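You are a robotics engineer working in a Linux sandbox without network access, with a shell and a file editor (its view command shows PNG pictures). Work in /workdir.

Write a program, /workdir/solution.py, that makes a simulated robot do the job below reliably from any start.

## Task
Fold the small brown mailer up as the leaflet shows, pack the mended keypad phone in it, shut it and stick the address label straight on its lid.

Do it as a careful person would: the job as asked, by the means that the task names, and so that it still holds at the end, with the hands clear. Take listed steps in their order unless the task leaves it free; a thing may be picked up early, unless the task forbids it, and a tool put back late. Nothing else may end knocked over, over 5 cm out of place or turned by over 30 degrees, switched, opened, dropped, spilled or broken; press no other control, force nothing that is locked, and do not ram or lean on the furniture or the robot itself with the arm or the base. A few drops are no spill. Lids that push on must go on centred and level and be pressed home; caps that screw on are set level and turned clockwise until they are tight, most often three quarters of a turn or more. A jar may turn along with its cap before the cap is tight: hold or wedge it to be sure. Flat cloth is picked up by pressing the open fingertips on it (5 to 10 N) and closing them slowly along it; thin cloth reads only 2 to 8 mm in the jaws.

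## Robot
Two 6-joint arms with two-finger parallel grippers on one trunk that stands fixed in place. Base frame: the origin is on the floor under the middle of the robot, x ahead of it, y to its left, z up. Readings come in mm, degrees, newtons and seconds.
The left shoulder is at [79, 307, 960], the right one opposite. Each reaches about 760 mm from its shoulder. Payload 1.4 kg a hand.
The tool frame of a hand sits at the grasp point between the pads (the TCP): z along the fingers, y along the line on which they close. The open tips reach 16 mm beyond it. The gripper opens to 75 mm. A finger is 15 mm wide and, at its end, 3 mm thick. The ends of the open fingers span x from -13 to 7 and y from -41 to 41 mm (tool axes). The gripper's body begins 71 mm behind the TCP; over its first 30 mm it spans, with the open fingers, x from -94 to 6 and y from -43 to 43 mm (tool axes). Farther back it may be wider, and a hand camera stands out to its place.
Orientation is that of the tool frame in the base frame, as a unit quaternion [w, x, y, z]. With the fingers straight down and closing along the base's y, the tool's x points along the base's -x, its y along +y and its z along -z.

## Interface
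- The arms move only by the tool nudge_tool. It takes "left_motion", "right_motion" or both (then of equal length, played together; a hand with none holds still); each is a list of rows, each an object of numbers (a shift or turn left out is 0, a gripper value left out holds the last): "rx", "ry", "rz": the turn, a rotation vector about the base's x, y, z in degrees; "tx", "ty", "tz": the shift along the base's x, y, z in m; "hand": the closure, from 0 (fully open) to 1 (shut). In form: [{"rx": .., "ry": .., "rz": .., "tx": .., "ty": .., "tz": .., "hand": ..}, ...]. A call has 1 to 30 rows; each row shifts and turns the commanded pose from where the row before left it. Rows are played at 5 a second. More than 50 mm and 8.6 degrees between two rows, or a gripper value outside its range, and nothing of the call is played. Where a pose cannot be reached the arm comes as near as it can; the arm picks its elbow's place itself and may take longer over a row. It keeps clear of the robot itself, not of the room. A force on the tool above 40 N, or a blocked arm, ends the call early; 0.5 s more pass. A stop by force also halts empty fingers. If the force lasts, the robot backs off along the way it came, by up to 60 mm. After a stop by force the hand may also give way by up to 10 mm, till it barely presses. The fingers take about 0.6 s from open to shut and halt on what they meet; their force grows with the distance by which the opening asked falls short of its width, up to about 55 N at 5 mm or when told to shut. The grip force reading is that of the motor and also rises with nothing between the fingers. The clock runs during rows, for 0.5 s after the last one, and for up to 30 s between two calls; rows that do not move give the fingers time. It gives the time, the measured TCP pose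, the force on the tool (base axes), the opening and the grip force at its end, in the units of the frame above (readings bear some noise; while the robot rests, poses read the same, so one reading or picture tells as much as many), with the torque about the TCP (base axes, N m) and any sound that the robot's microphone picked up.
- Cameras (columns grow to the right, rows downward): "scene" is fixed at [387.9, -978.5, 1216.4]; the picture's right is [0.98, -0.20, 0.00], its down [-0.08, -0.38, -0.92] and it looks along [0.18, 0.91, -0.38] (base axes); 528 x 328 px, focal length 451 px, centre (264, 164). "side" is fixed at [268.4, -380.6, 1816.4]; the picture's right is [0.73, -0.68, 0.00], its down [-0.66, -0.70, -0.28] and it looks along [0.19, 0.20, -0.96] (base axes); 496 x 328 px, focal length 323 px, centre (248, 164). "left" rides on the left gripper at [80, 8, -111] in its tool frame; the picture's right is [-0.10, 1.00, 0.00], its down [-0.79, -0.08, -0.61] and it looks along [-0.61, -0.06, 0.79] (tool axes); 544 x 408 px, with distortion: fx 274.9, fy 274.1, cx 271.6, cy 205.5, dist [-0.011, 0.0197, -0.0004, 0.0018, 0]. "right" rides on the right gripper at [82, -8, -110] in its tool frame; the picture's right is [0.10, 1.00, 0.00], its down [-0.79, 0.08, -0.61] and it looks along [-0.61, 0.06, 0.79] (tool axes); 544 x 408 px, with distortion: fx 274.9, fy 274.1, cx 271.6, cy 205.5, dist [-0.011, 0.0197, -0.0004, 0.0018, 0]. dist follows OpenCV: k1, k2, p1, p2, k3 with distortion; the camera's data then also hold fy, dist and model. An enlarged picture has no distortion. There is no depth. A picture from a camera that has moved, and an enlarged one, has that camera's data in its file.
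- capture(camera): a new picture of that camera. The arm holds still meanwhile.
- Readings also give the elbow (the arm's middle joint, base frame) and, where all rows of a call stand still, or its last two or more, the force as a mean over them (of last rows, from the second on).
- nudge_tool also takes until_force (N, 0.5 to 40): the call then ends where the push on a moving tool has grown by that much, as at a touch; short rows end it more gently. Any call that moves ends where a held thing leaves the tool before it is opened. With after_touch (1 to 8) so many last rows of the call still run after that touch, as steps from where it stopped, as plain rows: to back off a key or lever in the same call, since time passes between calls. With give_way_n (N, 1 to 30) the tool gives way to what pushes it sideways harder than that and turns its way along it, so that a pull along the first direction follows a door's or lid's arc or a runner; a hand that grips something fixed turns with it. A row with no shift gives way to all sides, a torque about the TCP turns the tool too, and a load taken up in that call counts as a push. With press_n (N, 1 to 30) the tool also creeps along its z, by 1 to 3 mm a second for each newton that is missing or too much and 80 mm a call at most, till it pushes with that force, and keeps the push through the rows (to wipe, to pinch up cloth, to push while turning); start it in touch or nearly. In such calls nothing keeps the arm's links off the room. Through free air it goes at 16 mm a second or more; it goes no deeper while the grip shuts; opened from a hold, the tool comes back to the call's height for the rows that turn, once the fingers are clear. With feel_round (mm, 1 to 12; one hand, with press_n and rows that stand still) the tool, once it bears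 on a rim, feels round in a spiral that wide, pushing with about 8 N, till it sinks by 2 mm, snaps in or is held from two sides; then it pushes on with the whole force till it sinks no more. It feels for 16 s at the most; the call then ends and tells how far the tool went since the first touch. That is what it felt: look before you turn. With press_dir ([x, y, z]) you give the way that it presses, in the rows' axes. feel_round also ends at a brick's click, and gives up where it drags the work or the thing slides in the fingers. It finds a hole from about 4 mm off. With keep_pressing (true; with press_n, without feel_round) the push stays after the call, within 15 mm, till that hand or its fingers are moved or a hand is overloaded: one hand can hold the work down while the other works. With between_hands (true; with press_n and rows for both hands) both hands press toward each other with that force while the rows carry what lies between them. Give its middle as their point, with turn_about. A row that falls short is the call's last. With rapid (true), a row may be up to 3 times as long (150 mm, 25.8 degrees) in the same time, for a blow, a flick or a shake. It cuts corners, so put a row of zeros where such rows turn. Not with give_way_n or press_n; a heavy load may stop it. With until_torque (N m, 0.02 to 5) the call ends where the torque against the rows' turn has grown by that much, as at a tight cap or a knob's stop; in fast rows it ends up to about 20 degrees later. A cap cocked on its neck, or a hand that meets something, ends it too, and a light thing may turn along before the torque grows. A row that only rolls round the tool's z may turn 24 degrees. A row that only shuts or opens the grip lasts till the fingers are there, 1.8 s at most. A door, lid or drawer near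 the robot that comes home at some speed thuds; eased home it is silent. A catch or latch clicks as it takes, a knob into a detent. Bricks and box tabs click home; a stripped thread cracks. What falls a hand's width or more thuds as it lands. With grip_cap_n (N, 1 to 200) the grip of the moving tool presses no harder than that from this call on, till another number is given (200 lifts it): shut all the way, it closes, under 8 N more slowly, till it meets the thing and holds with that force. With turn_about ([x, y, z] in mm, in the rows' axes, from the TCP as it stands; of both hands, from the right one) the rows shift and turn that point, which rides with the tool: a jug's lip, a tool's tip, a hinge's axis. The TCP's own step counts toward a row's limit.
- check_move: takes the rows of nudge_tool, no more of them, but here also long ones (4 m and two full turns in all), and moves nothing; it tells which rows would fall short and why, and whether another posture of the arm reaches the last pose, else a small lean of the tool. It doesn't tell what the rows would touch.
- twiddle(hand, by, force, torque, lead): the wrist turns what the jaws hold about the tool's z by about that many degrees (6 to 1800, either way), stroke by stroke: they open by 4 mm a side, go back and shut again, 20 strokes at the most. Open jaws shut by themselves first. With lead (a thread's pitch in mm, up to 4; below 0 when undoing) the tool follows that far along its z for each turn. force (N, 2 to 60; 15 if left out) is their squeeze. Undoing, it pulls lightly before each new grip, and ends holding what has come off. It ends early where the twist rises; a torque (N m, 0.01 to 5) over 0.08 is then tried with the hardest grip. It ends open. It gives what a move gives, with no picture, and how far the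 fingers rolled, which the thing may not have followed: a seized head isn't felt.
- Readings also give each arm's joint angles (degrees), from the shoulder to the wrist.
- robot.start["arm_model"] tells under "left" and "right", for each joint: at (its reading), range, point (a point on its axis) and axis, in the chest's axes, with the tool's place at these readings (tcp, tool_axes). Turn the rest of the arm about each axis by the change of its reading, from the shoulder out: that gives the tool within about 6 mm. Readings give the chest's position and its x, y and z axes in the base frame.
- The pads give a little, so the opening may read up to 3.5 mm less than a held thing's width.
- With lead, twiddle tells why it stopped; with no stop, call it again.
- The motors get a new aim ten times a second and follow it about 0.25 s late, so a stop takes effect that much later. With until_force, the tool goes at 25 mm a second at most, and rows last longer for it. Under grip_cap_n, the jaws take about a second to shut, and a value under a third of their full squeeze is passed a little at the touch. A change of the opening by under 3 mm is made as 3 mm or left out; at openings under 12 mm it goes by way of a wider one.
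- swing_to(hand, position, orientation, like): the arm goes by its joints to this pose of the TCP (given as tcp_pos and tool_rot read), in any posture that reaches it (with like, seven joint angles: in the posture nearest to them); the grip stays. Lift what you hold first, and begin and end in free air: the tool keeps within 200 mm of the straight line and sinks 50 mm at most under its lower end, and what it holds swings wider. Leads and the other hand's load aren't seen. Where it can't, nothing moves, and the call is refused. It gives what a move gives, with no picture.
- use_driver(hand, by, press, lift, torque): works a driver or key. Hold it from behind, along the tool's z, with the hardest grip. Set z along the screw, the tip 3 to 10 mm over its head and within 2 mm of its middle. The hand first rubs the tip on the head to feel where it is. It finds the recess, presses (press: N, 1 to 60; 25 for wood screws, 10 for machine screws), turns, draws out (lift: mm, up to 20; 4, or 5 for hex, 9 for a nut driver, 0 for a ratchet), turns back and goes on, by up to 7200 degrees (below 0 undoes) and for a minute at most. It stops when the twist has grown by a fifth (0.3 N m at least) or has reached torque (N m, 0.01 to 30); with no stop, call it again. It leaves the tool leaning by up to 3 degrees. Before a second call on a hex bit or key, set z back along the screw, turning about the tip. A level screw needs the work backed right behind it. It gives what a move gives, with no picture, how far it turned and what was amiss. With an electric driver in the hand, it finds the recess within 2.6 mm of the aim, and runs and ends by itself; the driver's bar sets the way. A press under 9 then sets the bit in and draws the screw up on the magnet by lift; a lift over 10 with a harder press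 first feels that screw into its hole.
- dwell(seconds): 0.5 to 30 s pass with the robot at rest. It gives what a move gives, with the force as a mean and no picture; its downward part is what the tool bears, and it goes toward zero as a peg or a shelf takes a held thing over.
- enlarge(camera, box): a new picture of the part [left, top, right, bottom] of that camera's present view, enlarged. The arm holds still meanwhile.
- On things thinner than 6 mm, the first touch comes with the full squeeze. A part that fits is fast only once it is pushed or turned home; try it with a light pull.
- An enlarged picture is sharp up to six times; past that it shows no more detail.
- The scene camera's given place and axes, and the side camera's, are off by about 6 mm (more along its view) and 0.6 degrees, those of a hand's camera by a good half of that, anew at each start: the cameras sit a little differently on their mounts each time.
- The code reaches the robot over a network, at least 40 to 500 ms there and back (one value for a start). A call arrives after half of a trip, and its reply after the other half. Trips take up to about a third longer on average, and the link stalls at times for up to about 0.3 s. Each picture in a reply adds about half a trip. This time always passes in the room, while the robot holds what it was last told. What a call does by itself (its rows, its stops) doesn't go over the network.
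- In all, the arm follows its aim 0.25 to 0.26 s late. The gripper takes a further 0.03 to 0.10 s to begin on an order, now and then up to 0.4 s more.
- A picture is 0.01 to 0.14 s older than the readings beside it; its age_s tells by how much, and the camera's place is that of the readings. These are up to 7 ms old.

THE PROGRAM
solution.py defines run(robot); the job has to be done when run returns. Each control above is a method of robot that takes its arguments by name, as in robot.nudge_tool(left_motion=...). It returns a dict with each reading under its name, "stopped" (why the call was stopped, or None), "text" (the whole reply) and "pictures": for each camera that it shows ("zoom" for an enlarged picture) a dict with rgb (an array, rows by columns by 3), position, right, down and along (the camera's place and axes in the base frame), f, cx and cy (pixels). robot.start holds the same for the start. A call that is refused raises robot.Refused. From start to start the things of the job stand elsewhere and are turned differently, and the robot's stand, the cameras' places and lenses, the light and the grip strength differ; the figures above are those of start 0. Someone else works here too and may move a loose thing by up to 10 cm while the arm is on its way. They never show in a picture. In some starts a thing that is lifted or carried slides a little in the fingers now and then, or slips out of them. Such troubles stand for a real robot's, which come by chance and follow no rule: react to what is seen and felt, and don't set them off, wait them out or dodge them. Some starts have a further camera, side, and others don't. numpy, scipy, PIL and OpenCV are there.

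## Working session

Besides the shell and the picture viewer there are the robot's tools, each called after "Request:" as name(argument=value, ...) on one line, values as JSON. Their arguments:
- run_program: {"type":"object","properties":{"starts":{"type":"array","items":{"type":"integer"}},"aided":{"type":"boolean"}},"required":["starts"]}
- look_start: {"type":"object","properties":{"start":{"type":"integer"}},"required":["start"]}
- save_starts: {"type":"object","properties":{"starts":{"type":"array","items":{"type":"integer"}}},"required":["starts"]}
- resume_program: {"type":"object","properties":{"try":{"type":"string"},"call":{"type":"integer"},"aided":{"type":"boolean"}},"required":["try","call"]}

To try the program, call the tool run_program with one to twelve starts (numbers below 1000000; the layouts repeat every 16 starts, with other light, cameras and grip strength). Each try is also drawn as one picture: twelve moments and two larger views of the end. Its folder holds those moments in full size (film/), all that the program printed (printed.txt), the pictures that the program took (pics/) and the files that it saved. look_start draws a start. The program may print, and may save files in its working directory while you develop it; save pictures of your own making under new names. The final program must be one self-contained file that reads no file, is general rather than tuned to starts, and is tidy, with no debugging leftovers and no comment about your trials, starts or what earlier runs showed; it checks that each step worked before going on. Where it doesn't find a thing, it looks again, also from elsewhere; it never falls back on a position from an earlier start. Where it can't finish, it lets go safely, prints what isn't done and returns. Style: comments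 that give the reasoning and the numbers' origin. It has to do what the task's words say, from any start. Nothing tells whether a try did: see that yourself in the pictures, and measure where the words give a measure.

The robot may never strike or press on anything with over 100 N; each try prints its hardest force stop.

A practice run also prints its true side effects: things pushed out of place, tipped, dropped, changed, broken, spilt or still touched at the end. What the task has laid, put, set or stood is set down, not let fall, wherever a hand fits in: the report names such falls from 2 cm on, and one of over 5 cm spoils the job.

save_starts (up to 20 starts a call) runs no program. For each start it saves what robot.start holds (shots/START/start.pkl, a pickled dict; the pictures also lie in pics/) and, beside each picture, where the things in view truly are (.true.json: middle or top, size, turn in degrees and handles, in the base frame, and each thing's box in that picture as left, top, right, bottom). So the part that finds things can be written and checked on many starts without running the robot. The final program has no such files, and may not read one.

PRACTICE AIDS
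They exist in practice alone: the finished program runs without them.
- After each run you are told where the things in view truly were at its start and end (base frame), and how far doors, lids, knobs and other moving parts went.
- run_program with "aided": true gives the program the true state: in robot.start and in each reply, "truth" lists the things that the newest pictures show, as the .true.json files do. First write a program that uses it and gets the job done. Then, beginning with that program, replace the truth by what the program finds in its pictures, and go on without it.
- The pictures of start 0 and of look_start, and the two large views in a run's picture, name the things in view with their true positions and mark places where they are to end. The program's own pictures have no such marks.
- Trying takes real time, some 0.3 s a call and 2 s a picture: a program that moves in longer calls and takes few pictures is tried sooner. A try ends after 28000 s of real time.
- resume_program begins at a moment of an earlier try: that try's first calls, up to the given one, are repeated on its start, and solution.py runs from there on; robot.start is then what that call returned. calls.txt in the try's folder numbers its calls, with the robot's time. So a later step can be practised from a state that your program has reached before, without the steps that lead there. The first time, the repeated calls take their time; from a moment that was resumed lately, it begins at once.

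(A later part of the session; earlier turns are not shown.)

```bash
cd /workdir && cat dev/geo.py dev/card.py dev/ex.py dev/plan.py; cat tools/dry.sh tools/last.sh; cat solution.py
```

```text
from rig import *
def hand_spheres(w=75):
    S=[]
    for sy in (-1,1):
        for z in (13,5,-5,-17,-30,-44,-60):
            th=3+(16-z)*0.2; x0=-13-max(0,4-z)*1.05 if z<10 else -5
            for x in np.linspace(6-th/2,x0+th/2,int(max(2,(6-x0)/max(th,8)+1))): S.append([x,sy*(w/2+th/2),z,th/2+1])
    for x in (-80,-56,-32,-8):
        for y in (-36,-12,12,36): S.append([x,y,-82,15])
    for z in (-110,-135,-160,-185): S.append([-44,0,z,31])
    for x in (0,20,40,60): S.append([x,0,-113,7])
    S.append([88,0,-120,24])
    return np.array(S)
def body(a,q,w):
    T,pts,axs,_=a.kin.chain(q); S=hand_spheres(w); out=[np.c_[app(T,S[:,:3]),S[:,3]]]
    c=app(T,[-44,0,-169]); d=pts[4]-c; d-=T[:3,2]*(d@T[:3,2]); d/=np.linalg.norm(d)
    out.append([[*(c+d*50),33],[*(c+d*70),33],[*pts[3],42],[*((pts[3]+pts[4])/2),35]])
    out.append([[*(pts[3]+(pts[2]-pts[3])*t),40] for t in (.2,.4,.6,.8,1)])
    return np.vstack(out)
def gap(A,B): 
    D=np.linalg.norm(A[:,None,:3]-B[None,:,:3],axis=2)-A[:,None,3]-B[None,:,3]; i,j=np.unravel_index(D.argmin(),D.shape); return D[i,j],i,j
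def reach(a,T):
    best=None
    for q0 in (np.radians([-35*a.side,20,100,60,90,0]),a.q):
        q,e=a.kin.ik(T,q0,iters=60)
        m=np.min(np.minimum(q-a.kin.lim[:,0],a.kin.lim[:,1]-q))/RAD-e
        if best is None or m>best[1]: best=(q,m)
        if e<1: break
    return best
class Dry:
    """stands in for the robot: reports reach and clearance only"""
    class Refused(Exception): pass
def dry(g):
    def call(name,**kw):
        g.calls+=1
        if name=='nudge_tool':
            for a in g.arms.values(): a.q=a.qg.copy(); a.width=75*(1-a.grip); a.force=np.zeros(3)
            d,i,j=gap(*[body(a,a.q,a.width) for a in g.arms.values()])
            m=[np.min(np.minimum(a.q-a.kin.lim[:,0],a.kin.lim[:,1]-a.q))/RAD for a in g.arms.values()]
            if d<25 or min(m)<6: log('  dry #%d gap %.0f (%d,%d) margins %.0f %.0f'%(g.calls,d,i,j,*m),g.left.q/RAD,g.right.q/RAD)
        return dict(g.last,pictures={k:None for k in('left','right','side','scene','zoom')},truth=[],stopped=None)
    g.call=call
    for a in g.arms.values(): a.learn=lambda:0
def body_gap(B):
    return np.min(np.hypot(np.maximum(B[:,0]-170,0),np.maximum(B[:,2]-852,0))-B[:,3])
def quality(a,Ts,w=75,other=None):
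    m=99
    for T in Ts:
        q,e=reach(a,T); B=body(a,q,w); m=min(m,e,body_gap(B))
        if other is not None: m=min(m,gap(B,other)[0]-8)
        if m<-5: break
    return m
from card import *
def hold_rot(side,lean,back,spin):
    """side +1: right hand. lean: body towards own side; back: body towards the robot; spin 0: camera towards the robot, 90: camera outwards"""
    return rot([1,0,0],back)@rot([0,1,0],side*lean)@rot([0,0,1],side*spin)@tool([0,0,-1],x=[0,-1,0])
def rate(a,M,items,w=0,other=None,tipskip=14):
    """items: (tool pose in mailer frame, angles, panels to skip)"""
    out=dict(reach=99,body=99,card=99,other=99,table=99); worst=None
    for T,A,skip in items:
        q,e=reach(a,M@T); out['reach']=min(out['reach'],e)
        if e<-3: break
        B=body(a,q,w); out['body']=min(out['body'],body_gap(B))
        if other is not None: out['other']=min(out['other'],gap(B,other)[0])
        Bm=np.c_[app(inv(M),B[:,:3]),B[:,3]]; loc=app(inv(T),Bm[:,:3]); Bm=Bm[loc[:,2]<16-tipskip]
        out['table']=min(out['table'],(Bm[:,2]-Bm[:,3]+3).min())
        c=card_gap(Bm,A,skip); n=min(c,key=c.get)
        if c[n]<out['card']: out['card']=c[n]; worst=n
    return {k:int(v) for k,v in out.items()},worst
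from rig import *
# name: parent, point on the crease, outward direction when flat, outline (flat coordinates)
def _panels():
    P={'base':(None,None,None,[(-93,-54),(93,-54),(93,54),(-93,54)]),
       'front':('base',(0,-54),(0,-1),[(-90.8,-54),(-90.8,-102),(-11,-102),(-8,-94),(0,-91),(8,-94),(11,-102),(90.8,-102),(90.8,-54)]),
       'back':('base',(0,54),(0,1),[(90.8,54),(90.8,101.7),(-90.8,101.7),(-90.8,54)]),
       'lid':('back',(0,102),(0,1),[(82.4,102),(82.4,206.5),(-82.4,206.5),(-82.4,102)]),
       'tuck':('lid',(0,207),(0,1),[(77.5,207),(77.5,228.5),(75.2,235.8),(70.8,242),(64.6,246.2),(57.5,248.4),(-57.5,248.4),(-64.6,246.2),(-70.8,242),(-75.2,235.8),(-77.5,228.5),(-77.5,207)])}
    ear=[(90,57.3),(137,57.3),(140,60.5),(140,84.4),(114,98.4),(90,100)]
    half={'fear':('front',90,[(x,-y) for x,y in ear[::-1]]),'bear':('back',90,ear),
          'out':('base',93,[(93,-55.1),(141,-55.1),(141,55.1),(93,55.1)]),
          'top':('out',141,[(141,-51.6),(148,-51.3),(148,51.3),(141,51.6)]),
          'in':('top',148,[(148,-51.3),(194.3,-48.5),(194.3,-38),(196.4,-36.5),(196.4,-20.5),(194.3,-19),(194.3,19),(196.4,20.5),(196.4,36.5),(194.3,38),(194.3,48.5),(148,51.3)]),
          'wing':('lid',82,[(82,105.5),(89,106.8),(100,113.9),(109.6,126.3),(116.4,139.3),(121,149.3),(121,186.5),(82,200.2)])}
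    for S,s in (('R',1),('L',-1)):
        for n,(par,x,poly) in half.items(): P[S+n]=(S+par if par in half else par,(s*x,0),(s,0),[(s*a,b) for a,b in poly[::s]])
    return {n:(a,b,c,np.array(d,float)) for n,(a,b,c,d) in P.items()}
PANELS=_panels(); CREASES=[n for n in PANELS if n!='base']
def frames(A):
    """flat coordinates -> mailer frame (top face of the base z=0), per panel"""
    T={}
    for n,(par,p,o,_) in PANELS.items():
        if par is None: R=rot([1,0,0],A.get('tilt',0)); c=np.array([0,-54,-3.]); T[n]=pose(R,c-R@c); continue
        R=rot([o[1],-o[0],0],A.get(n,0)); c=np.array([*p,-1.5]); T[n]=T[par]@pose(R,c-R@c)
    return T
def poly_dist(poly,p):
    a=poly[None]; e=np.roll(poly,-1,0)[None]-a; d=p[:,None]-a
    t=np.clip((d*e).sum(2)/(e*e).sum(2),0,1); D=np.linalg.norm(d-t[...,None]*e,axis=2).min(1)
    cr=((a[...,1]>p[:,None,1])!=(a[...,1]+e[...,1]>p[:,None,1]))&(d[...,0]<e[...,0]*d[...,1]/np.where(e[...,1]==0,1,e[...,1]))
    return np.where(cr.sum(1)%2==1,0,D)
def card_gap(B,A,skip=()):
    """B: spheres in the mailer frame; per panel clearance"""
    out={}
    for n,T in frames(A).items():
        if n in skip: continue
        p=app(inv(T),B[:,:3]); out[n]=(np.hypot(poly_dist(PANELS[n][3],p[:,:2]),np.maximum(np.abs(p[:,2]+1.5)-1.5,0))-B[:,3]).min()
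    return out
from geo import *
import os
def begin(robot,run,ck,start):
    g,kw=load(robot,f'/workdir/runs/{run}/ck_{ck}.pkl')
    g.cams={k:v for k,v in pickle.load(open(f'/workdir/shots/{start}/start.pkl','rb'))['pictures'].items() if k not in HANDS}
    if robot is None: dry(g)
    return g,kw
from ex import *
Z=np.array([0,0,1.])
def shift(T,d): return pose(T[:3,:3],T[:3,3]+d)
def poses(R,p,pt):
    R=np.asarray(R); p=np.asarray(p,float)-(R@np.asarray(pt,float)[...,None])[...,0]
    T=np.zeros(p.shape[:-1]+(4,4)); T[...,:3,:3]=R; T[...,:3,3]=p; T[...,3,3]=1; return T
FRONT=tool([0,0,-1],x=[0,-1,0])
def hand_rot(side,lbs):
    lbs=np.asarray(lbs,float); e=lbs.reshape(-1,3)[:,[1,0,2]]*[1,side,side]
    return (Rot.from_euler('XYZ',e,degrees=True).as_matrix()@FRONT).reshape(lbs.shape[:-1]+(3,3))
WRIST=np.array([-44,0,-166.3])
def ik_many(a,T):
    """joint angles, margin to the limits in degrees, and the points of elbow and J4"""
    s=a.side; R=T[...,:3,:3]; W=R@WRIST+T[...,:3,3]-[60,300*s,960]
    phi=np.arctan2(W[...,1],W[...,0]); u=np.stack([np.cos(phi),np.sin(phi),0*phi],-1); v=np.cross(Z,u)
    z=R[...,2]; x=R[...,0]; q5=np.arccos(np.clip(-s*(z*v).sum(-1),-1,1)); p=np.arctan2((z*u).sum(-1),z[...,2])%(2*np.pi)
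    n=u*np.cos(p)[...,None]-Z*np.sin(p)[...,None]; e=u*np.sin(p)[...,None]+Z*np.cos(p)[...,None]
    q6=np.arctan2(-(x*np.cross(-s*z,n)*-1).sum(-1),(x*n).sum(-1))
    J4=W-74*e; r=(J4*u).sum(-1)-20; h=J4[...,2]; c=(r*r+h*h-264**2-252.2**2)/(2*264*252.2); b=np.arccos(np.clip(c,-1,1))
    q2=np.arctan2(r,h)-np.arctan2(252.2*np.sin(b),264+252.2*np.cos(b)); q3=b+13.76*RAD
    q=np.stack([-s*phi,q2,q3,p-q2-q3,q5,q6],-1)
    m=np.minimum(q-a.kin.lim[:,0],a.kin.lim[:,1]-q).min(-1)/RAD; m=np.minimum(m,(516.2-np.hypot(r,h))/2)
    O=np.array([60,300*s,960.]); elbow=O+u*(20+264*np.sin(q2))[...,None]+Z*264*np.cos(q2)[...,None]
    return q,m,elbow,J4+O,W+O,n
def _hand():
    S=[]
    for sy in (-1,1):
        for z in (13,5,-5,-17,-30,-44,-60):
            th=3+(16-z)*0.2; x0=-13-max(0,4-z)*1.05 if z<10 else -5
            for x in np.linspace(6-th/2,x0+th/2,int(max(2,(6-x0)/max(th,8)+1))): S.append([x,sy*th/2,z,th/2+1,sy,0 if z>-10 else 3])
    for x in (-80,-56,-32,-8):
        for y in (-30,-10,10,30): S.append([x,y,-85,15,0,6])
    for z in (-110,-135,-160,-185): S.append([-44,0,z,31,0,10])
    for x in (0,20,40,60): S.append([x,0,-113,7,0,12])
    S.append([88,0,-120,22,0,8])
    return np.array(S)
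HAND=_hand(); FINGER=np.r_[HAND[:,4]!=0,[False]*8]; RADII=np.r_[HAND[:,3],33,33,42,40,40,40,40,40]; NEED=np.r_[HAND[:,5],[12]*8]
def shape(a,T,w):
    q,m,elbow,J4,W,n=ik_many(a,T); L=HAND[:,:3]+np.asarray(w,float)[...,None,None]/2*HAND[:,4:5]*[0,1,0]
    P=L@np.swapaxes(T[...,:3,:3],-1,-2)+T[...,None,:3,3]
    arm=[W-n*45,W-n*70]+[J4+(elbow-J4)*t for t in (0,.2,.4,.6,.8,1)]
    return np.concatenate([P,np.stack(arm,-2)],-2),m
def _field(poly):
    lo=poly.min(0)-70; n=np.ceil(poly.max(0)+70-lo).astype(int)
    G=np.stack(np.meshgrid(np.arange(n[0]),np.arange(n[1]),indexing='ij'),-1).reshape(-1,2)+lo
    return lo,poly_dist(poly,G).reshape(n).astype(np.float32)
FIELD={n:_field(p[3]) for n,p in PANELS.items()}
def panel_gap(P,F,n):
    p=app(inv(F),P); lo,D=FIELD[n]; ij=np.clip(np.rint(p[...,:2]-lo).astype(int),0,np.array(D.shape)-1)
    return np.hypot(D[ij[...,0],ij[...,1]],np.maximum(np.abs(p[...,2]+1.5)-1.5,0))
def box_gap(P,B,half): return np.linalg.norm(np.maximum(np.abs(app(inv(B),P))-half,0),axis=-1)
class World:
    def __init__(s,M): s.M=M; s.A={}; s.boxes={'trunk':(pose(None,[0,0,426]),np.array([168,900,426]))}
    def room(s,a,T,w,states,touch=(),other=None,why=False):
        """T: [N,K] poses in the base frame; spare clearance per candidate"""
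        P,m=shape(a,T,w); r=RADII+NEED; out={'reach':(m-6).min(-1)*1.5}
        for n,(B,half) in s.boxes.items(): out[n]=(box_gap(P,B,half)-r-(4 if n=='trunk' else 10)).min((-1,-2))
        out['table']=(P[...,2]-TABLE-r)[...,NEED>0].min((-1,-2))
        for k,A in enumerate(states):
            for n,F in frames(A).items():
                if abs(F[2,2]-1)<1e-3 and abs(F[2,3])<3: continue
                d=panel_gap(P[:,k%P.shape[1],None] if len(states)>1 else P,s.M@F,n)-r
                d=(np.where(NEED==0,99,d+12*FINGER) if n in touch else np.where(NEED==0,d+8,d)).min((-1,-2)); out[n]=np.minimum(out.get(n,99),d)
        if other is not None:
            tree=other; out['other']=np.min([t.query(P[...,::1,:],distance_upper_bound=150)[0]-rr-RADII-14 for t,rr in tree],0).min((-1,-2))
        if why: return {k:int(min(v[0],99)) for k,v in sorted(out.items(),key=lambda kv:kv[1][0])[:3]}
        return np.min(list(out.values()),0)
    def best(s,a,make,like,span,w,states,touch=(),other=None,tag='',enough=10,pull=6):
        like=np.array(like,float); span=np.array(span,float); rng=np.random.default_rng(0); X=like[None]; V=np.array([-1e9]); U=rng.uniform(-1,1,(200,len(like))); U[0]=0; keep=U[:0]
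        for it in range(5):
            U=np.vstack([keep,U]); V=np.minimum(s.room(a,s.M@make(like+U*span),w,states,touch,other),enough)-pull*np.sqrt((U**2).mean(1))
            o=np.argsort(-V)[:10]; keep=U[o]
            if V[o[0]]>=enough: break
            U=np.clip(np.repeat(keep,8,0)+rng.normal(0,.25*.7**it,(80,len(like))),-1,1)*(span>0)
        x=like+keep[0]*span; T=s.M@make(x[None]); y=s.room(a,T,w,states,touch,other,True)
        log('  plan',tag,a.name,np.rint(x).astype(int),y); s.spare=min(y.values()); s.worst=min(y,key=y.get)
        assert s.spare>-15 and y.get('reach',0)>-6,y
        return T[0],x
from scipy.spatial import cKDTree
def cloud(a,T,w):
    P=shape(a,np.asarray(T),w)[0].reshape(-1,len(RADII),3)
    return [(cKDTree(P[:,(RADII>lo)&(RADII<=hi)].reshape(-1,3)),hi) for lo,hi in ((0,5),(5,10),(10,15),(15,22),(22,33),(33,42))]
#!/bin/bash
mkdir -p /tmp/dry; cd /tmp/dry; rm -f log.txt; touch log.txt; python3 -c "
import sys; sys.path.insert(0,'/workdir'); import solution; solution.run(None)"; grep -E "${1:-!!|dry}" log.txt | head -${2:-30}
#!/bin/bash
# usage: last.sh [pattern] [cols] [scale]
cd /workdir; D=$(ls -d runs/* | tail -1); echo $D; cat $D/log.txt; tail -5 $D/printed.txt
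[ -n "$1" ] && python3 tools/mont.py view/a.png ${2:-3} ${3:-1} $(ls $D/pics/*$1.png | grep -v '/000_')
exit 0
import sys; sys.path.insert(0,'/workdir/dev')
from job import *
def run(robot):
    g,kw=begin(robot,'066_start10','peeled',10); s=j=Job(g,**kw); o=g.right; a=g.left
    s.anchor(o); s.anchor(a); s.stick(o)
    s.travel(o,poses(rot(Z,-90)@hand_rot(1,[10,20,20]),[230,-480,1000],TIP)); s.park(a); s.look('end',(0,0,50),30)
    if not s.dry: zoom(g,'side',app(s.M,[0,0,46]),28); log([t for t in g.truth if 'address' in t['name']]); s.ck('end')
```

```bash
cd /workdir && sed -n 1,270p dev/job.py
```

```text
from plan import *
SPIN=lambda v:(v+150)%360-150
class Job(World):
    def __init__(s,g,M,A=None,boxes=None):
        World.__init__(s,M); s.g=g; s.A=dict(A or {}); s.boxes.update(boxes or {}); s.dry=g.robot is None
    def ck(s,name):
        if not s.dry: save(s.g,name,M=s.M,A=s.A,boxes=s.boxes)
    def look(s,tag='',P=(0,0,20),half=0,cams=('side',),guess={}):
        g=s.g
        if s.dry: s.A.update(guess); return
        if half: zoom(g,'scene',app(s.M,P),half)
        A=angles(g,tag,cams); s.A.update(guess); s.A.update({k:v for k,v in A.items()})
        try: s.M=true_mailer(g.mtruth)
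        except Exception: pass
    def tip(s,h,pt=TIP): return app(inv(s.M)@s.g.arms[h].pose(),pt)
    def mate(s,a): return s.g.arms[HANDS[a.name=='left']]
    def travel(s,a,T,w=None,**kw):
        w0=75*(1-a.grip); w=w0 if w is None else w; o=s.mate(a); other=cloud(o,[o.goal],75*(1-o.grip)); B=rot(Z,-90)
        def vec(T):
            e=Rot.from_matrix(B.T@T[:3,:3]@FRONT.T).as_euler('XYZ',degrees=True)[[1,0,2]]*[a.side*-1,1,-a.side]; e[2]=SPIN(e[2]); return np.r_[app(T,TIP),e]
        u,v=vec(a.goal),vec(T); routes=[]
        for top in (0,800,850,900,960):
            for out in (0,80,160):
                for near in (0,90):
                    p,q=u.copy(),v.copy(); p[2]=max(p[2],top); q[2]=max(q[2],top); m=(p+q)/2+[-near,a.side*out,0,0,0,0]; routes.append([u,p,m,q,v])
        routes=np.array(routes); t=np.linspace(0,1,7)[1:,None]
        X=(routes[:,:-1,None]*(1-t)+routes[:,1:,None]*t).reshape(len(routes),-1,6)
        build=lambda X:poses(B@hand_rot(-a.side,X[...,3:]),X[...,:3],TIP)
        ws=np.r_[[w0]*6,np.linspace(w0,w,12),[w]*6]
        V=s.room(a,build(X),ws,[s.A],other=other); L=np.linalg.norm(np.diff(routes[...,:3],axis=1),axis=-1).sum(1)
        k=np.argmax(np.minimum(V,8)-L/100)
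        if V[k]<0: log('  !! travel',a.name,s.room(a,build(X[k:k+1]),ws,[s.A],other=other,why=True)); assert V[k]>-25
        path=[]; gr=[]; W=[w0,w0,(w+w0)/2,w,w]
        for i,(p,q) in enumerate(zip(routes[k],routes[k][1:])):
            n=int(np.ceil(max(np.linalg.norm((q-p)[:3])/35,np.abs(q-p)[3:].sum()/8)))
            if n: path+=list(build(np.linspace(p,q,n+1)[1:])); gr+=list(np.linspace(W[i],W[i+1],n+1)[1:])
        if path: s.g.play({a.name:path},grip={a.name:gr[:-1]+[w]},**kw)
    def run(s,a,Ts,step=8,turn=5,w=None,force=None,**kw):
        T=a.goal; path=[]; gr=[]; w0=75*(1-a.grip); w=np.broadcast_to(w0 if w is None else w,len(Ts)); F=[]
        for k,T1 in enumerate(Ts):
            seg=line(T,T1,step,turn); path+=seg; gr+=list(np.linspace(w0,w[k],len(seg)+1)[1:]); T=T1; w0=w[k]
        return s.g.play({a.name:path},grip={a.name:gr},force={} if force is None else {a.name:force},**{'free':False,**kw})
    def park(s,a):
        s.travel(a,poses(rot(Z,-90)@hand_rot(-a.side,[10,0,20]),[340,s.M[1,3]+a.side*290,930],TIP))
    def arm(s,side): return s.g.arms[HANDS[side>0]]
    def plan_hold(s,a,like,span,states,other,w=40):
        """like: X to the hand's side, Y, tilt, azimuth; both fingertips level"""
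        def make(x):
            R=Rot.from_euler('ZX',np.c_[x[:,3]*-a.side,x[:,2]],degrees=True).as_matrix()@FRONT; p=np.c_[x[:,0]*-a.side,x[:,1],0*x[:,0]]; return poses(R,p,TIP)[:,None]
        T,x=s.best(a,make,like,span,w,states,other=other,tag='hold'); return T[0]
    def hold(s,a,T,N=16,high=0,w=40):
        up=lambda d:shift(T,Z*d*.75-T[:3,2]*d*.25)
        s.travel(a,shift(up(50),Z*(15+high)),w,grip_cap_n=20,rest=0); s.run(a,[shift(T,Z*(10+high))],step=15,rest=0,free=True)
        for n in range(3):
            path=line(a.goal,shift(T,Z),5); k=len(path); path+=path[-1:]*3
            r=s.g.play({a.name:path},force={a.name:[-Z*N*max(0,i+2-k)/4 for i in range(k+3)]},free=False,rest=0)
            if not r['stopped']: break
            N*=.8
        log('  hold',s.tip(a.name),'want',app(inv(s.M)@T,TIP),a.force,a.felt())
    def unhold(s,a):
        T=a.goal; s.run(a,[shift(T,Z*10),shift(T,Z*50-T[:3,2]*15)],step=15,rest=0)
    def plan_push(s,a,keys,like,span,out,touch,tag):
        """keys: (point, angles, share of the way, opening)"""
        P=np.array([k[0] for k in keys],float); t=np.array([k[2] for k in keys],float)[:,None]; w=np.array([k[3] for k in keys],float); states=[{**s.A,**k[1]} for k in keys]
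        sg=np.sign(hand_rot(-a.side,like[:3])[:,1]@out); F=TIP+w[:,None]*[0,sg/2,0]
        make=lambda x:poses(hand_rot(-a.side,x[:,None,:3]*(1-t)+x[:,None,3:]*t),np.broadcast_to(P,(len(x),)+P.shape),F)
        T,x=s.best(a,make,like,span,w,states,touch,tag=tag); return T,w,F,states
    def spot(s,name,x,y,off,A): return app(frames({**s.A,**A})[name],[x,y,-3-off])
    def report(s,a,T,F): log('  at',s.tip(a.name,F),'want',app(inv(s.M)@T,F),a.force)
    def pinch(s,a,edge,out,r,b,squeeze=22,press=22,tilt=29,slide=10,inward=4,see=0,n=7):
        g=s.g; h=a.name; out=np.array([*out,0.]); E0=pose(np.stack([np.cross(-out,Z),-out,Z],1),[*edge,0]); E=s.M@E0
        flip=np.sign(E0[:3,0]@[a.side*-1,-1,0]); inner=lambda w:np.array([0,-flip*w/2,16]); tip=lambda pt:app(inv(E)@a.pose(),pt)
        def rots(t,lean): return Rot.from_euler('XY',np.stack(np.broadcast_arrays(-t,lean),-1).reshape(-1,2),degrees=True).as_matrix()@tool([0,0,-1],x=[flip,0,0])
        e0=r*(1-np.cos(b*RAD)); y0=e0+71
        make=lambda x:E0@poses(rots(np.array([-2.5,tilt,tilt/2]),x).reshape(len(x),3,3,3),np.broadcast_to([[0,y0,0],[0,y0-12,0],[0,y0-12,50.]],(len(x),3,3)),inner(np.array(75)))
        lean=s.best(a,make,[0],[30],75,[s.A]*3,touch=('front','Lin','Rin','Ltop','Rtop'),tag='pinch',pull=8)[1][0]; RR=lambda t:rots(t,lean)[0]
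        def show(tag):
            w=a.width; log(' ',tag,'inner',tip(inner(w)),'outer',tip(inner(-w)),'w',w,a.force,g.last[h+'_grip_force'])
        F=lambda n,share=1,f=0:[*(E[:3,1]*f-Z*n),*inner(68*share)]
        s.travel(a,E@at(RR(-2.5),[0,y0,50],inner(75)),75,grip_cap_n=200,rest=0)
        g.move({h:E@at(RR(-2.5),[0,y0,8],inner(75))},step=12)
        g.move({h:E@at(RR(-2.5),[0,y0,0],inner(75))},step=4,free=False,force={h:F(6,.3)})
        g.play({h:[a.goal]*3},grip={h:0},free=False,force={h:F(8,.4)},grip_cap_n=6); show('closed')
        w0=a.width if not s.dry else 68; y=tip(inner(-w0))[1] if not s.dry else e0; d=r*np.sin(b*RAD)+1.5
        path=[]; ws=[]; c=y+r*np.cos(b*RAD); yi0=y+w0
        for k in range(n+1):
            t=-2.5+(tilt+2.5)*k/n; yi=yi0-slide*k/n; th=np.radians(np.arange(b,100)); ey,ez=c-r*np.cos(th),r*np.sin(th)-1.5
            j=np.argmin(np.abs((ey-yi)*np.sin(t*RAD)+ez*np.cos(t*RAD)-d)); w=(yi-ey[j])*np.cos(t*RAD)+ez[j]*np.sin(t*RAD)
            path.append(E@at(RR(t),[0,yi,0],inner(w))); ws.append(w-3)
        g.play({h:[path[0]]+path},grip={h:ws[:1]+ws},free=False,force={h:[F(press,.8)]+[F(press,1,inward)]*len(path)},grip_cap_n=squeeze); log('  aim',int(th[j]/RAD),np.round(ws)); show('tilt')
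        s.look('pinched',(*edge,10),see)
        p=np.array([0,yi,0.]); w=ws[-1]
        if not s.dry: w=a.width; p=tip(inner(w)); p[2]=0
        g.play({h:[E@at(RR(t),p+[0,0,z],inner(v)) for v,z,t in ((w,2,tilt),(75,8,tilt))]},grip={h:[w,75]},free=False,rest=0)
        g.move({h:E@at(RR(tilt/2),p+[0,0,50],inner(75))},grip={h:75},step=20)
    def carry_phone(s,P0,P1):
        a=s.g.left; R=hand_rot(-1,[0,0,0]); 
        def grasp(P,flip): return P@pose(rot(Z,flip)@DOWN,[0,0,19])
        flip=max((0,180),key=lambda f:min(ik_many(a,grasp(P,f))[1] for P in (P0,P1))); G0,G1=grasp(P0,flip),grasp(P1,flip)
        s.travel(a,shift(G0,Z*70),75,grip_cap_n=200); s.run(a,[G0],step=12,free=True); s.run(a,[G0]*4,w=0,grip_cap_n=20); log('phone width',a.width)
        s.run(a,[shift(G0,Z*70),shift(G1,Z*70),shift(G1,Z*8)],step=20); s.run(a,[G1],step=3); s.run(a,[G1]*2,w=75); s.run(a,[shift(G1,Z*70)],step=20)
        s.boxes['phone']=(pose(P1[:3,:3],P1[:3,3]+Z*8),np.array([56,24,9]))
    def drag2(s,goal,pts=((-115,10),(115,10)),N=4):
        g=s.g; M0=s.M; Rw={h:rot(Z,-90)@hand_rot(-g.arms[h].side,[15,0,20]) for h in HANDS}; p=dict(zip(HANDS,pts))
        W=lambda m,z:{h:at(Rw[h],app(m,[*p[h],z])) for h in HANDS}
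        for h in HANDS: s.travel(g.arms[h],W(M0,50)[h],0,grip_cap_n=20,rest=0)
        g.move(W(M0,8),step=15,rest=0); g.move(W(M0,0),step=4,free=False,force={h:[0,0,-N] for h in HANDS})
        n=int(max(2,max(np.linalg.norm(W(goal,0)[h][:3,3]-W(M0,0)[h][:3,3]) for h in HANDS)/8)); t0={h:g.arms[h].tip() for h in HANDS}
        ms=[M0]+interp(M0,goal,n); F={}
        for h in HANDS:
            d=np.diff([app(m,[*p[h],0]) for m in ms],axis=0); F[h]=d/np.linalg.norm(d,axis=1)[:,None]*0.7*N+[0,0,-N]
        g.play({h:[W(m,0)[h] for m in ms[1:]] for h in HANDS},free=False,force=F)
        for h in HANDS: log('  drag',h,g.arms[h].tip()-t0[h],'want',app(goal,[*p[h],0])-app(M0,[*p[h],0]),g.arms[h].force)
        s.M=goal
        g.move({h:shift(g.arms[h].pose(),[0,0,10]) for h in HANDS},free=False,rest=0); g.move(W(goal,60),free=False)
    def wall_key(s,name,first,X,r):
        sy=1 if name=='back' else -1
        def key(th,off=3,X=X):
            A={name:th}
            if th>135: A.update({S+name[0]+'ear':-3*(th-135) for S in 'LR'})
            return s.spot(name,X,sy*(54+r),off,A),A,min(1,(th-first)/(110-first)),0,np.array([0,-sy*np.sin(th*RAD),np.cos(th*RAD)])
        return key
    def raise_back(s,top):
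        a=s.g.left; o=s.g.right; first=36; key=s.wall_key('back',first,-68,55); f=s.A['front']; M0=s.M
        p=key(first)[0]; tipped={'tilt':f-13,'front':f-13,'back':-3}; last=key(80,16)
        along,entry,leave,other,st=s.plan_sweep(a,key,np.r_[np.linspace(first,120,6),135,top],[(p+[-85,0,0],tipped,0,0),(p,tipped,0,0)],[last,(key(80,40,-150)[0]+[0,0,45],*last[1:])],[62,-15,0,50,0,0],[14,20,25,20,25,30],('back','lid','Lbear','Lwing'),'back')
        other=cloud(a,[s.M@along(u)[0] for u in (first,70,100,130,140)],0)
        S=s.plan_hold(o,[25,-84,10,10,40],[0,0,20,20,60],[{}],other); high=shift(S,Z*(30*np.tan(f*RAD)+22))
        H1=s.plan_hold(o,[-30,16,30,10,60],[20,6,15,15,60],st[2:5],other); H2=s.plan_hold(o,[-40,-28,30,25,80],[15,4,15,12,60],st[2:8],other)
        s.travel(a,s.M@entry[0],0,grip_cap_n=20)
        s.travel(o,high,0,grip_cap_n=20,rest=0); s.run(o,[shift(S,Z*2)],step=6,force=[0,0,-3],rest=0); s.run(o,[shift(S,Z)],force=[0,0,-12]); s.look('seesaw'); s.M=M0
        s.run(a,s.M@entry[1:],step=14,force=[0,0,1.5]); s.run(o,[high],step=5); s.look('propped',(0,60,50),80); s.A['back']=first
        s.hold(o,s.M@inv(M0)@H1,20,15); s.look('held')
        N=s.follow(a,along,first,70,17,.0,3,tol=6); s.look('broken')
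        s.run(a,[s.M@along(u)[0] for u in (55,38)],step=10,rest=0); s.A['back']=38; s.unhold(o); s.hold(o,s.M@inv(M0)@H2,18); s.look('held')
        N=s.follow(a,along,38,130,16,.035,.5); s.look('130'); s.ck('back130'); n=along(130)[3]
        steep=lambda u:(*along(u)[:3],np.array([0,-.26,-.966]))
        N/=n@steep(130)[3]; s.g.play({a.name:[a.goal]*3},force={a.name:s.M[:3,:3]@steep(130)[3]*N},free=False,rest=0); s.look('steep')
        T=o.goal; s.run(o,[shift(T,Z*6),shift(T,Z*10-T[:3,2]*50),shift(T,Z*10-T[:3,2]*130)],step=15,rest=0); M1=s.M; s.look('unheld',(0,60,50),80); s.M=M1
        s.follow(a,steep,130,top,11,.12,N); s.look('top',(0,60,50),80); s.M=M1
        s.g.call('dwell',seconds=8); s.look('dwelt'); s.M=M1
        s.run(a,[s.M@along(u)[0] for u in (140,120,100,85)]+list(s.M@leave),step=10); s.look('rest',guess={'back':90,'lid':0,'Lwing':0,'Lbear':-30,'Rbear':-30})
    def deep_front(s,top,side=1):
        a=s.arm(side); o=s.mate(a); b=s.A['front']; key=s.wall_key('front',b,side*58,38); k=key(b,5); last=key(80,14); ears=('front','Rfear','Lfear')
        along,entry,leave,other,st=s.plan_sweep(a,key,np.linspace(b,top,8),[(k[0]+[side*10,-32,35],*k[1:]),(k[0]+[0,-24,-2],*k[1:]),k],[last,(last[0]+[side*20,-10,45],*last[1:])],[40,35,0,40,0,0],[20,20,40,20,20,40],ears,'front')
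        H=s.plan_hold(o,[-20,18,25,60],[25,8,20,60],st,other)
        s.travel(a,s.M@entry[0],0,grip_cap_n=20,rest=0); s.hold(o,H); s.run(a,s.M@entry[1:],step=8)
        N=s.follow(a,along,b,top,15,.045,.5,most=8,tol=3); s.g.call('dwell',seconds=8); s.look('top',(0,-40,30),60)
        s.run(a,[s.M@along(u)[0] for u in (120,100,80)]+list(s.M@leave),step=10); s.look('rest',guess={'front':82}); s.unhold(o)
    def grab_front(s,a,other=None):
        f=s.A['front']; F=frames(s.A)['front']; X=-a.side*38
        make=lambda x:F@poses(rot([1,0,0],90)@hand_rot(-a.side,np.c_[x[:,0],0*x[:,0],0*x[:,0]+90]),np.broadcast_to([[X,-78,-1.5]],(len(x),3)),TIP)[:,None]
        T=s.best(a,make,[20],[20],30,[s.A],('front',),other,'grab')[0][0]
        s.travel(a,shift(T,-T[:3,2]*50),30,grip_cap_n=15,rest=0); s.run(a,[T],step=12,free=True); s.g.play({a.name:[T]*8},grip={a.name:0},free=False); log('  grab',a.width,s.g.last[a.name+'_grip_force'],s.tip(a.name))
        return inv(s.M)@T
    def edge_path(s,name,x,y,A,d,tilt,out):
        """tip point such that the pad meets the panel's edge d from the tip"""
        return s.spot(name,x,y,0,A)-d*(np.array(out)*np.sin(tilt*RAD)+Z*np.cos(tilt*RAD))
    def drive(s,a,Ts,pt,dirs,N,w=None,step=6,tol=2,n=3,f0=0):
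        """push through Ts with the load N along dirs fed forward, then make up what the tip still lacks"""
        T=a.goal; path=[]; gr=[]; F=[]; w0=75*(1-a.grip); w=np.broadcast_to(w0 if w is None else w,len(Ts)); N=np.broadcast_to(N,len(Ts)); f0=s.M[:3,:3]@dirs[0]*f0
        for k,T1 in enumerate(Ts):
            seg=line(T,T1,step,5); f=s.M[:3,:3]@dirs[k]*N[k]; path+=seg; gr+=list(np.linspace(w0,w[k],len(seg)+1)[1:]); F+=[[*x,*pt] for x in np.linspace(f0,f,len(seg)+1)[1:]]; T=T1; w0=w[k]; f0=f
        s.g.play({a.name:path},grip={a.name:gr},force={a.name:F},free=False); u=s.M[:3,:3]@dirs[-1]; more=0; es=[]
        for _ in range(n+1):
            e=(app(T,pt)-app(a.pose(),pt))@u; es.append(e)
            if e<tol or s.dry or len(es)>n: break
            more+=min(e,12); s.g.play({a.name:[shift(T,u*more)]},force={a.name:F[-1]},free=False)
        log('  drive short',np.array(es),'err',s.M[:3,:3].T@(app(a.pose(),pt)-app(T,pt)),a.force,'holder',s.mate(a).tip(),s.mate(a).force)
    def follow(s,a,key,u0,u1,du,slope,N=0,most=18,tol=2.5,tag=''):
        """key(u): pose in the mailer frame, pushing point, opening, direction of the push"""
        us=np.linspace(u0-du,u1+du,80); P=np.array([app(k[0],k[1]) for k in map(key,us)]); u=now=u0; R=s.M[:3,:3]; seen=[]; tries=0
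        while tries<5:
            prev,N0=u,N
            if u-now<du*.7: u=min(u1,u+du); N=min(most,N+slope*(u-prev))
            tries=0 if u>prev else tries+1
            m=max(3,int((u-prev)/9)+2); K=[key(v) for v in np.linspace(prev,u,m)[1:]]; Ns=np.linspace(N0,N,m)[1:]
            s.g.play({a.name:[s.M@k[0] for k in K]},grip={a.name:[k[2] for k in K]},force={a.name:[[*(R@k[3]*n),*k[1]] for k,n in zip(K,Ns)]},free=False,rest=0)
            T,pt,w,n=K[-1]; tip=s.tip(a.name,pt); now=u if s.dry else us[np.argmin(np.linalg.norm(P-tip,axis=1))]; e=0 if s.dry else (app(T,pt)-tip)@n
            seen.append('%d>%d(%.1fN e%.0f p%.0f f%.1f)'%(u,now,N,e,np.linalg.norm(app(T,pt)-tip-e*n),a.felt(pt)@R@n))
            if s.g.last['stopped'] or u==u1 and e<tol: break
            N=float(np.clip(N+np.clip(e,-8,8)*(min(a.stiffness(pt,R@n),.6)+.08),0,most))
        log('  follow',tag,*seen); return N
    def push_front(s,side,tops,X=22,dwell=()):
        a=s.arm(side); o=s.mate(a); b=s.A['front']; X=X*side; out=np.array([0,-1.,0]); tilt=float(np.interp(b,[15,70],[36,10]))
        e=s.spot('front',X,-102,0,{}); d=min((e[2]-3)/np.cos(tilt*RAD),12); p0=s.edge_path('front',X,-102,{},d,tilt,out); top=max(tops); ths=np.linspace(b,top,9)
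        def key(th):
            t=np.clip((th-b)/max(100-b,10),0,1); f=tilt*(1-t); A={'front':th}; dd=np.interp(th,[30,70],[d,max(d,12)])
            p=s.edge_path('front',X,-102,A,dd,f,out) if th<90-f else s.spot('front',X,-102+dd,0,A)
            return p,A,t,np.interp(th,[40,95],[75,36])
        w0=key(b)[3]; keys=[(p0+out*(d*.6+8)+Z*35,{},0,w0),(p0+out*(d*.6+8),{},0,w0)]+[key(th) for th in ths]
        rest=.6*top-10; p,A,t,wr=key(rest); keys+=[(p+out*12,A,t,wr),(p+out*12+Z*35,A,t,wr)]
        T,w,F,st=s.plan_push(a,keys,[20+15*(b>30),tilt,90,40,5,90],[10,0,0,10,5,0],out,('front',),'front')
        H=s.plan_hold(o,[10,20,25,-10,60],[30,20,20,25,80],st,cloud(a,T,w))
        s.travel(a,T[0],w0,grip_cap_n=200); s.hold(o,H); s.run(a,T[1:2],step=8); s.report(a,T[1],F[1]); s.drive(a,[shift(T[2],-s.M[:3,:3]@out*2)],F[2],[-out],0,step=4,tol=3,n=1)
        R0,R1=[(inv(s.M)@T[k])[:3,:3] for k in (2,-3)]; sg=np.sign(F[0][1])
        def state(th,off=0):
            p,A,t,w=key(th); R=rv2R(R2rv(R1@R0.T)*t)@R0; n=np.array([0,np.sin(th*RAD),np.cos(th*RAD)]); return s.M@at(R,p-n*off,TIP+[0,sg*w/2,0]),w,n
        def along(th):
            T,w,n=state(th); return inv(s.M)@T,TIP+[0,sg*w/2,0],w,n
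        N=.5
        for top in tops: N=s.follow(a,along,b,top,14,.05,N); s.look('top %d'%top); b=top
        for t in dwell: s.g.call('dwell',seconds=t); s.look('dwelt')
        b=.58*(top-13)-4; K=[state(th,6) for th in np.linspace(top,b,5)[1:]]
        s.run(a,[k[0] for k in K],step=10,w=[k[1] for k in K]); s.look('rest',guess={'front':b+4+8*len(dwell)})
        s.run(a,[shift(a.goal,Z*40)],step=14); s.unhold(o)
    def plan_sweep(s,a,key,us,entry,leave,like,span,touch,tag):
        """key(u): tip point, angles, share of the way, opening, direction"""
        def dense(K): return [(p[0]*(1-f)+q[0]*f,(p if f<.5 else q)[1],p[2]*(1-f)+q[2]*f,p[3]*(1-f)+q[3]*f) for p,q in zip(K,K[1:]) for f in (0,1/3,2/3)]+K[-1:]
        entry=dense(entry); leave=dense(leave); keys=entry+[key(u) for u in us]+leave; P=np.array([k[0] for k in keys],float); t=np.array([k[2] for k in keys],float)[:,None]; w=np.array([k[3] for k in keys],float); states=[{**s.A,**k[1]} for k in keys]
        make=lambda x:poses(hand_rot(-a.side,x[:,None,:3]*(1-t)+x[:,None,3:]*t),np.broadcast_to(P,(len(x),)+P.shape),TIP)
        T,x=s.best(a,make,like,span,w,states,touch,tag=tag); L=inv(s.M)@T
        def along(u):
            p,_,t,w,n=key(u); return at(hand_rot(-a.side,x[:3]*(1-t)+x[3:]*t),p),TIP,w,n
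        return along,L[:len(entry)],L[len(L)-len(leave):],cloud(a,T,w),states
    def plan_nudge(s,a,name):
        side=-a.side; b=s.A[name]-14; key=s.wall_key(name,b,side*(62 if name=='front' else 70),38 if name=='front' else 34); k=key(b,10); away=[side*25,0,45] if name=='front' else [side*60,0,0]
        like,span=([25,15,10,25,15,10],[20,20,60,20,20,60]) if name=='front' else ([50,-15,0,50,-15,0],[20,25,80,20,25,80])
        return name,b,s.plan_sweep(a,key,np.linspace(b,95,3),[(k[0]+away,*k[1:]),k],[k,(k[0]+away,*k[1:])],like,span,(name,'lid','Rbear','Lbear','Rfear','Lfear'),'nudge')
    def nudge(s,a,name,b,plan):
        along,entry,leave,_,_=plan
        s.travel(a,s.M@entry[0],0,grip_cap_n=20,rest=0); s.run(a,s.M@entry[1:],step=12,free=True)
        s.follow(a,along,b,96,20,.05,.5,most=4,tol=2); s.look('nudge')
        s.run(a,s.M@leave,step=8); s.look('rest')
    def ears(s,side,top=162,nudge=False):
        a=s.arm(side); o=s.mate(a); S='R' if side>0 else 'L'; plans=[]
        for name,sy,like,span in ((S+'bear',1,[55,0,40,45,20,40],[20,25,70,25,25,70]),(S+'fear',-1,[20,5,20,25,0,20],[20,20,60,20,20,60])):
            b=s.A.get(name,0)
            if b>84: continue
            def key(u,off=5,name=name,sy=sy,b=b):
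                A={name:u}; return s.spot(name,side*128,sy*69,off,A),A,np.clip((u-b)/(top-b),0,1),0,frames({**s.A,**A})[name][:3,2]
            k0=key(b,16); k1=key(90,14); away=np.array([side*40,0,30]) if sy>0 else Z*45
            plans.append((name,b,s.plan_sweep(a,key,np.linspace(b,top,8),[(k0[0]+away,*k0[1:]),k0],[k1,(k1[0]+[side*15,0,42],*k1[1:])],like,span,(name,),name)))
        A0=dict(s.A); s.A.update({S+'bear':80,S+'fear':80}); more=[s.plan_nudge(a,n) for n in ('front','back')[:2*nudge]]; s.A=A0
        H=s.plan_hold(o,[15,0,20,80],[25,10,20,40],[s.A],sum((p[2][3] for p in plans+more),[])); s.hold(o,H)
        for name,b,(along,entry,leave,_,_) in plans:
            s.travel(a,s.M@entry[0],0,grip_cap_n=20,rest=0); s.run(a,s.M@entry[1:],step=12,free=True)
            s.follow(a,along,b-8,top,42,.008,.4,most=5,tol=3); s.g.call('dwell',seconds=6); s.look(name,(side*90,0,20),50)
            s.run(a,[s.M@along(u)[0] for u in (130,105)]+list(s.M@leave),step=12); s.look('rest',guess={name:90})
        for p in more: s.nudge(a,*p)
        s.park(a); s.unhold(o)
    def compliance(s,a,pt):
        T,J=a.kin.jac(a.q); A=J[:3]+np.cross(J[3:].T,T[:3,:3]@pt).T; return A@np.diag(1/KP+SAG)@A.T/1000
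    def guide(s,a,key,us,F=(0,0,0),most=12,tol=5,tag='',watch=(),k=0,C0=None):
        """key(u): pose in the mailer frame, point, opening"""
        R=s.M[:3,:3]; F=np.array(F,float); seen=[]
        for prev,u in zip(us,us[1:]):
            for n in range(3):
                K=[key(v) for v in np.linspace(prev,u,3)[1:]]; prev=u
                s.g.play({a.name:[s.M@k[0] for k in K]},grip={a.name:[k[2] for k in K]},force={a.name:[*(R@F),*K[-1][1]]},free=False,rest=0)
                T,pt,w=K[-1]; e=(app(T,pt)-s.tip(a.name,pt))*(not s.dry); C=R.T@s.compliance(a,pt)@R
                seen.append('%.1f:F%.0f,%.0f e%.0f,%.0f w%.0f'%(u,F[k],F[2],e[k],e[2],a.width-w))
                if s.g.last['stopped']: log('  guide',*seen); return F
                d=np.linalg.solve(C+np.eye(3)*.5,e*[1-k,k,1]); d*=min(1,2.5/np.linalg.norm(d+1e-9)); F=F+d*.55; F*=min(1,most/np.linalg.norm(F+1e-9))
                if np.hypot(e[k],e[2])<(tol if u==us[-1] else 2*tol): break
            if u in watch: log('  guide',' | '.join(seen)); seen=[]; s.look('u %d'%u,C0 or (-a.side*100,0,40),45)
        log('  guide',' | '.join(seen)); return F
    def lift_side(s,side,Y=-6):
        a=s.arm(side); o=s.mate(a); S='R' if side>0 else 'L'; b=s.A[S+'in']; X=np.array([side,0,0.]); lean=38
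        d0=min((s.spot(S+'in',side*194.3,Y,0,{})[2]+1)/np.cos(lean*RAD),14)
        # out, in, lean, opening, overlap, stand-off
        K=np.array([[0,b,lean,60,d0,0],[4,(b+46)/2,lean,55,d0,0],[6,46,lean,45,d0+2,0],[6,46,lean,24,24,0],[6,46,lean,3,24,0],[30,40,20,3,24,0],[55,32,3,3,24,0],[78,22,-10,3,24,0]],float)
        def key(u,x):
            k=[np.interp(u,np.arange(len(K)),c) for c in K.T]; A={S+'out':k[0],S+'top':0,S+'in':k[1]}; pt=np.array([0,-side*k[3]/2,16-k[4]]); p=s.spot(S+'in',side*194.3,Y,0,A)
            n=np.cross(p-s.spot(S+('in' if u<3 else 'out'),side*(148 if u<3 else 93),Y,-1.5,A),[0,side,0]); f=np.interp(u,[4,7],[0,1])
            return at(rot([0,1,0],side*k[2])@rot([1,0,0],x[0]*(1-f)+x[1]*f)@FRONT,p,pt),pt,k[3]*(k[3]>3),n/np.linalg.norm(n),A
        us=np.arange(len(K)); states=[{**s.A,**key(u,(0,0))[4]} for u in us]
        T,x=s.best(a,lambda x:np.array([[key(u,v[[0,0]])[0] for u in us] for v in x]),[5],[20],K[:,3],states,(S+'in',S+'top',S+'out'),tag='lift')
        along=lambda u:key(u,x[[0,0]])[:4]; P=lambda u:s.M@along(u)[0]
        H=s.plan_hold(o,[20,-4,25,60],[25,10,25,60],[s.A],cloud(a,T,K[:,3]),30); out=s.M[:3,:3]@X
```

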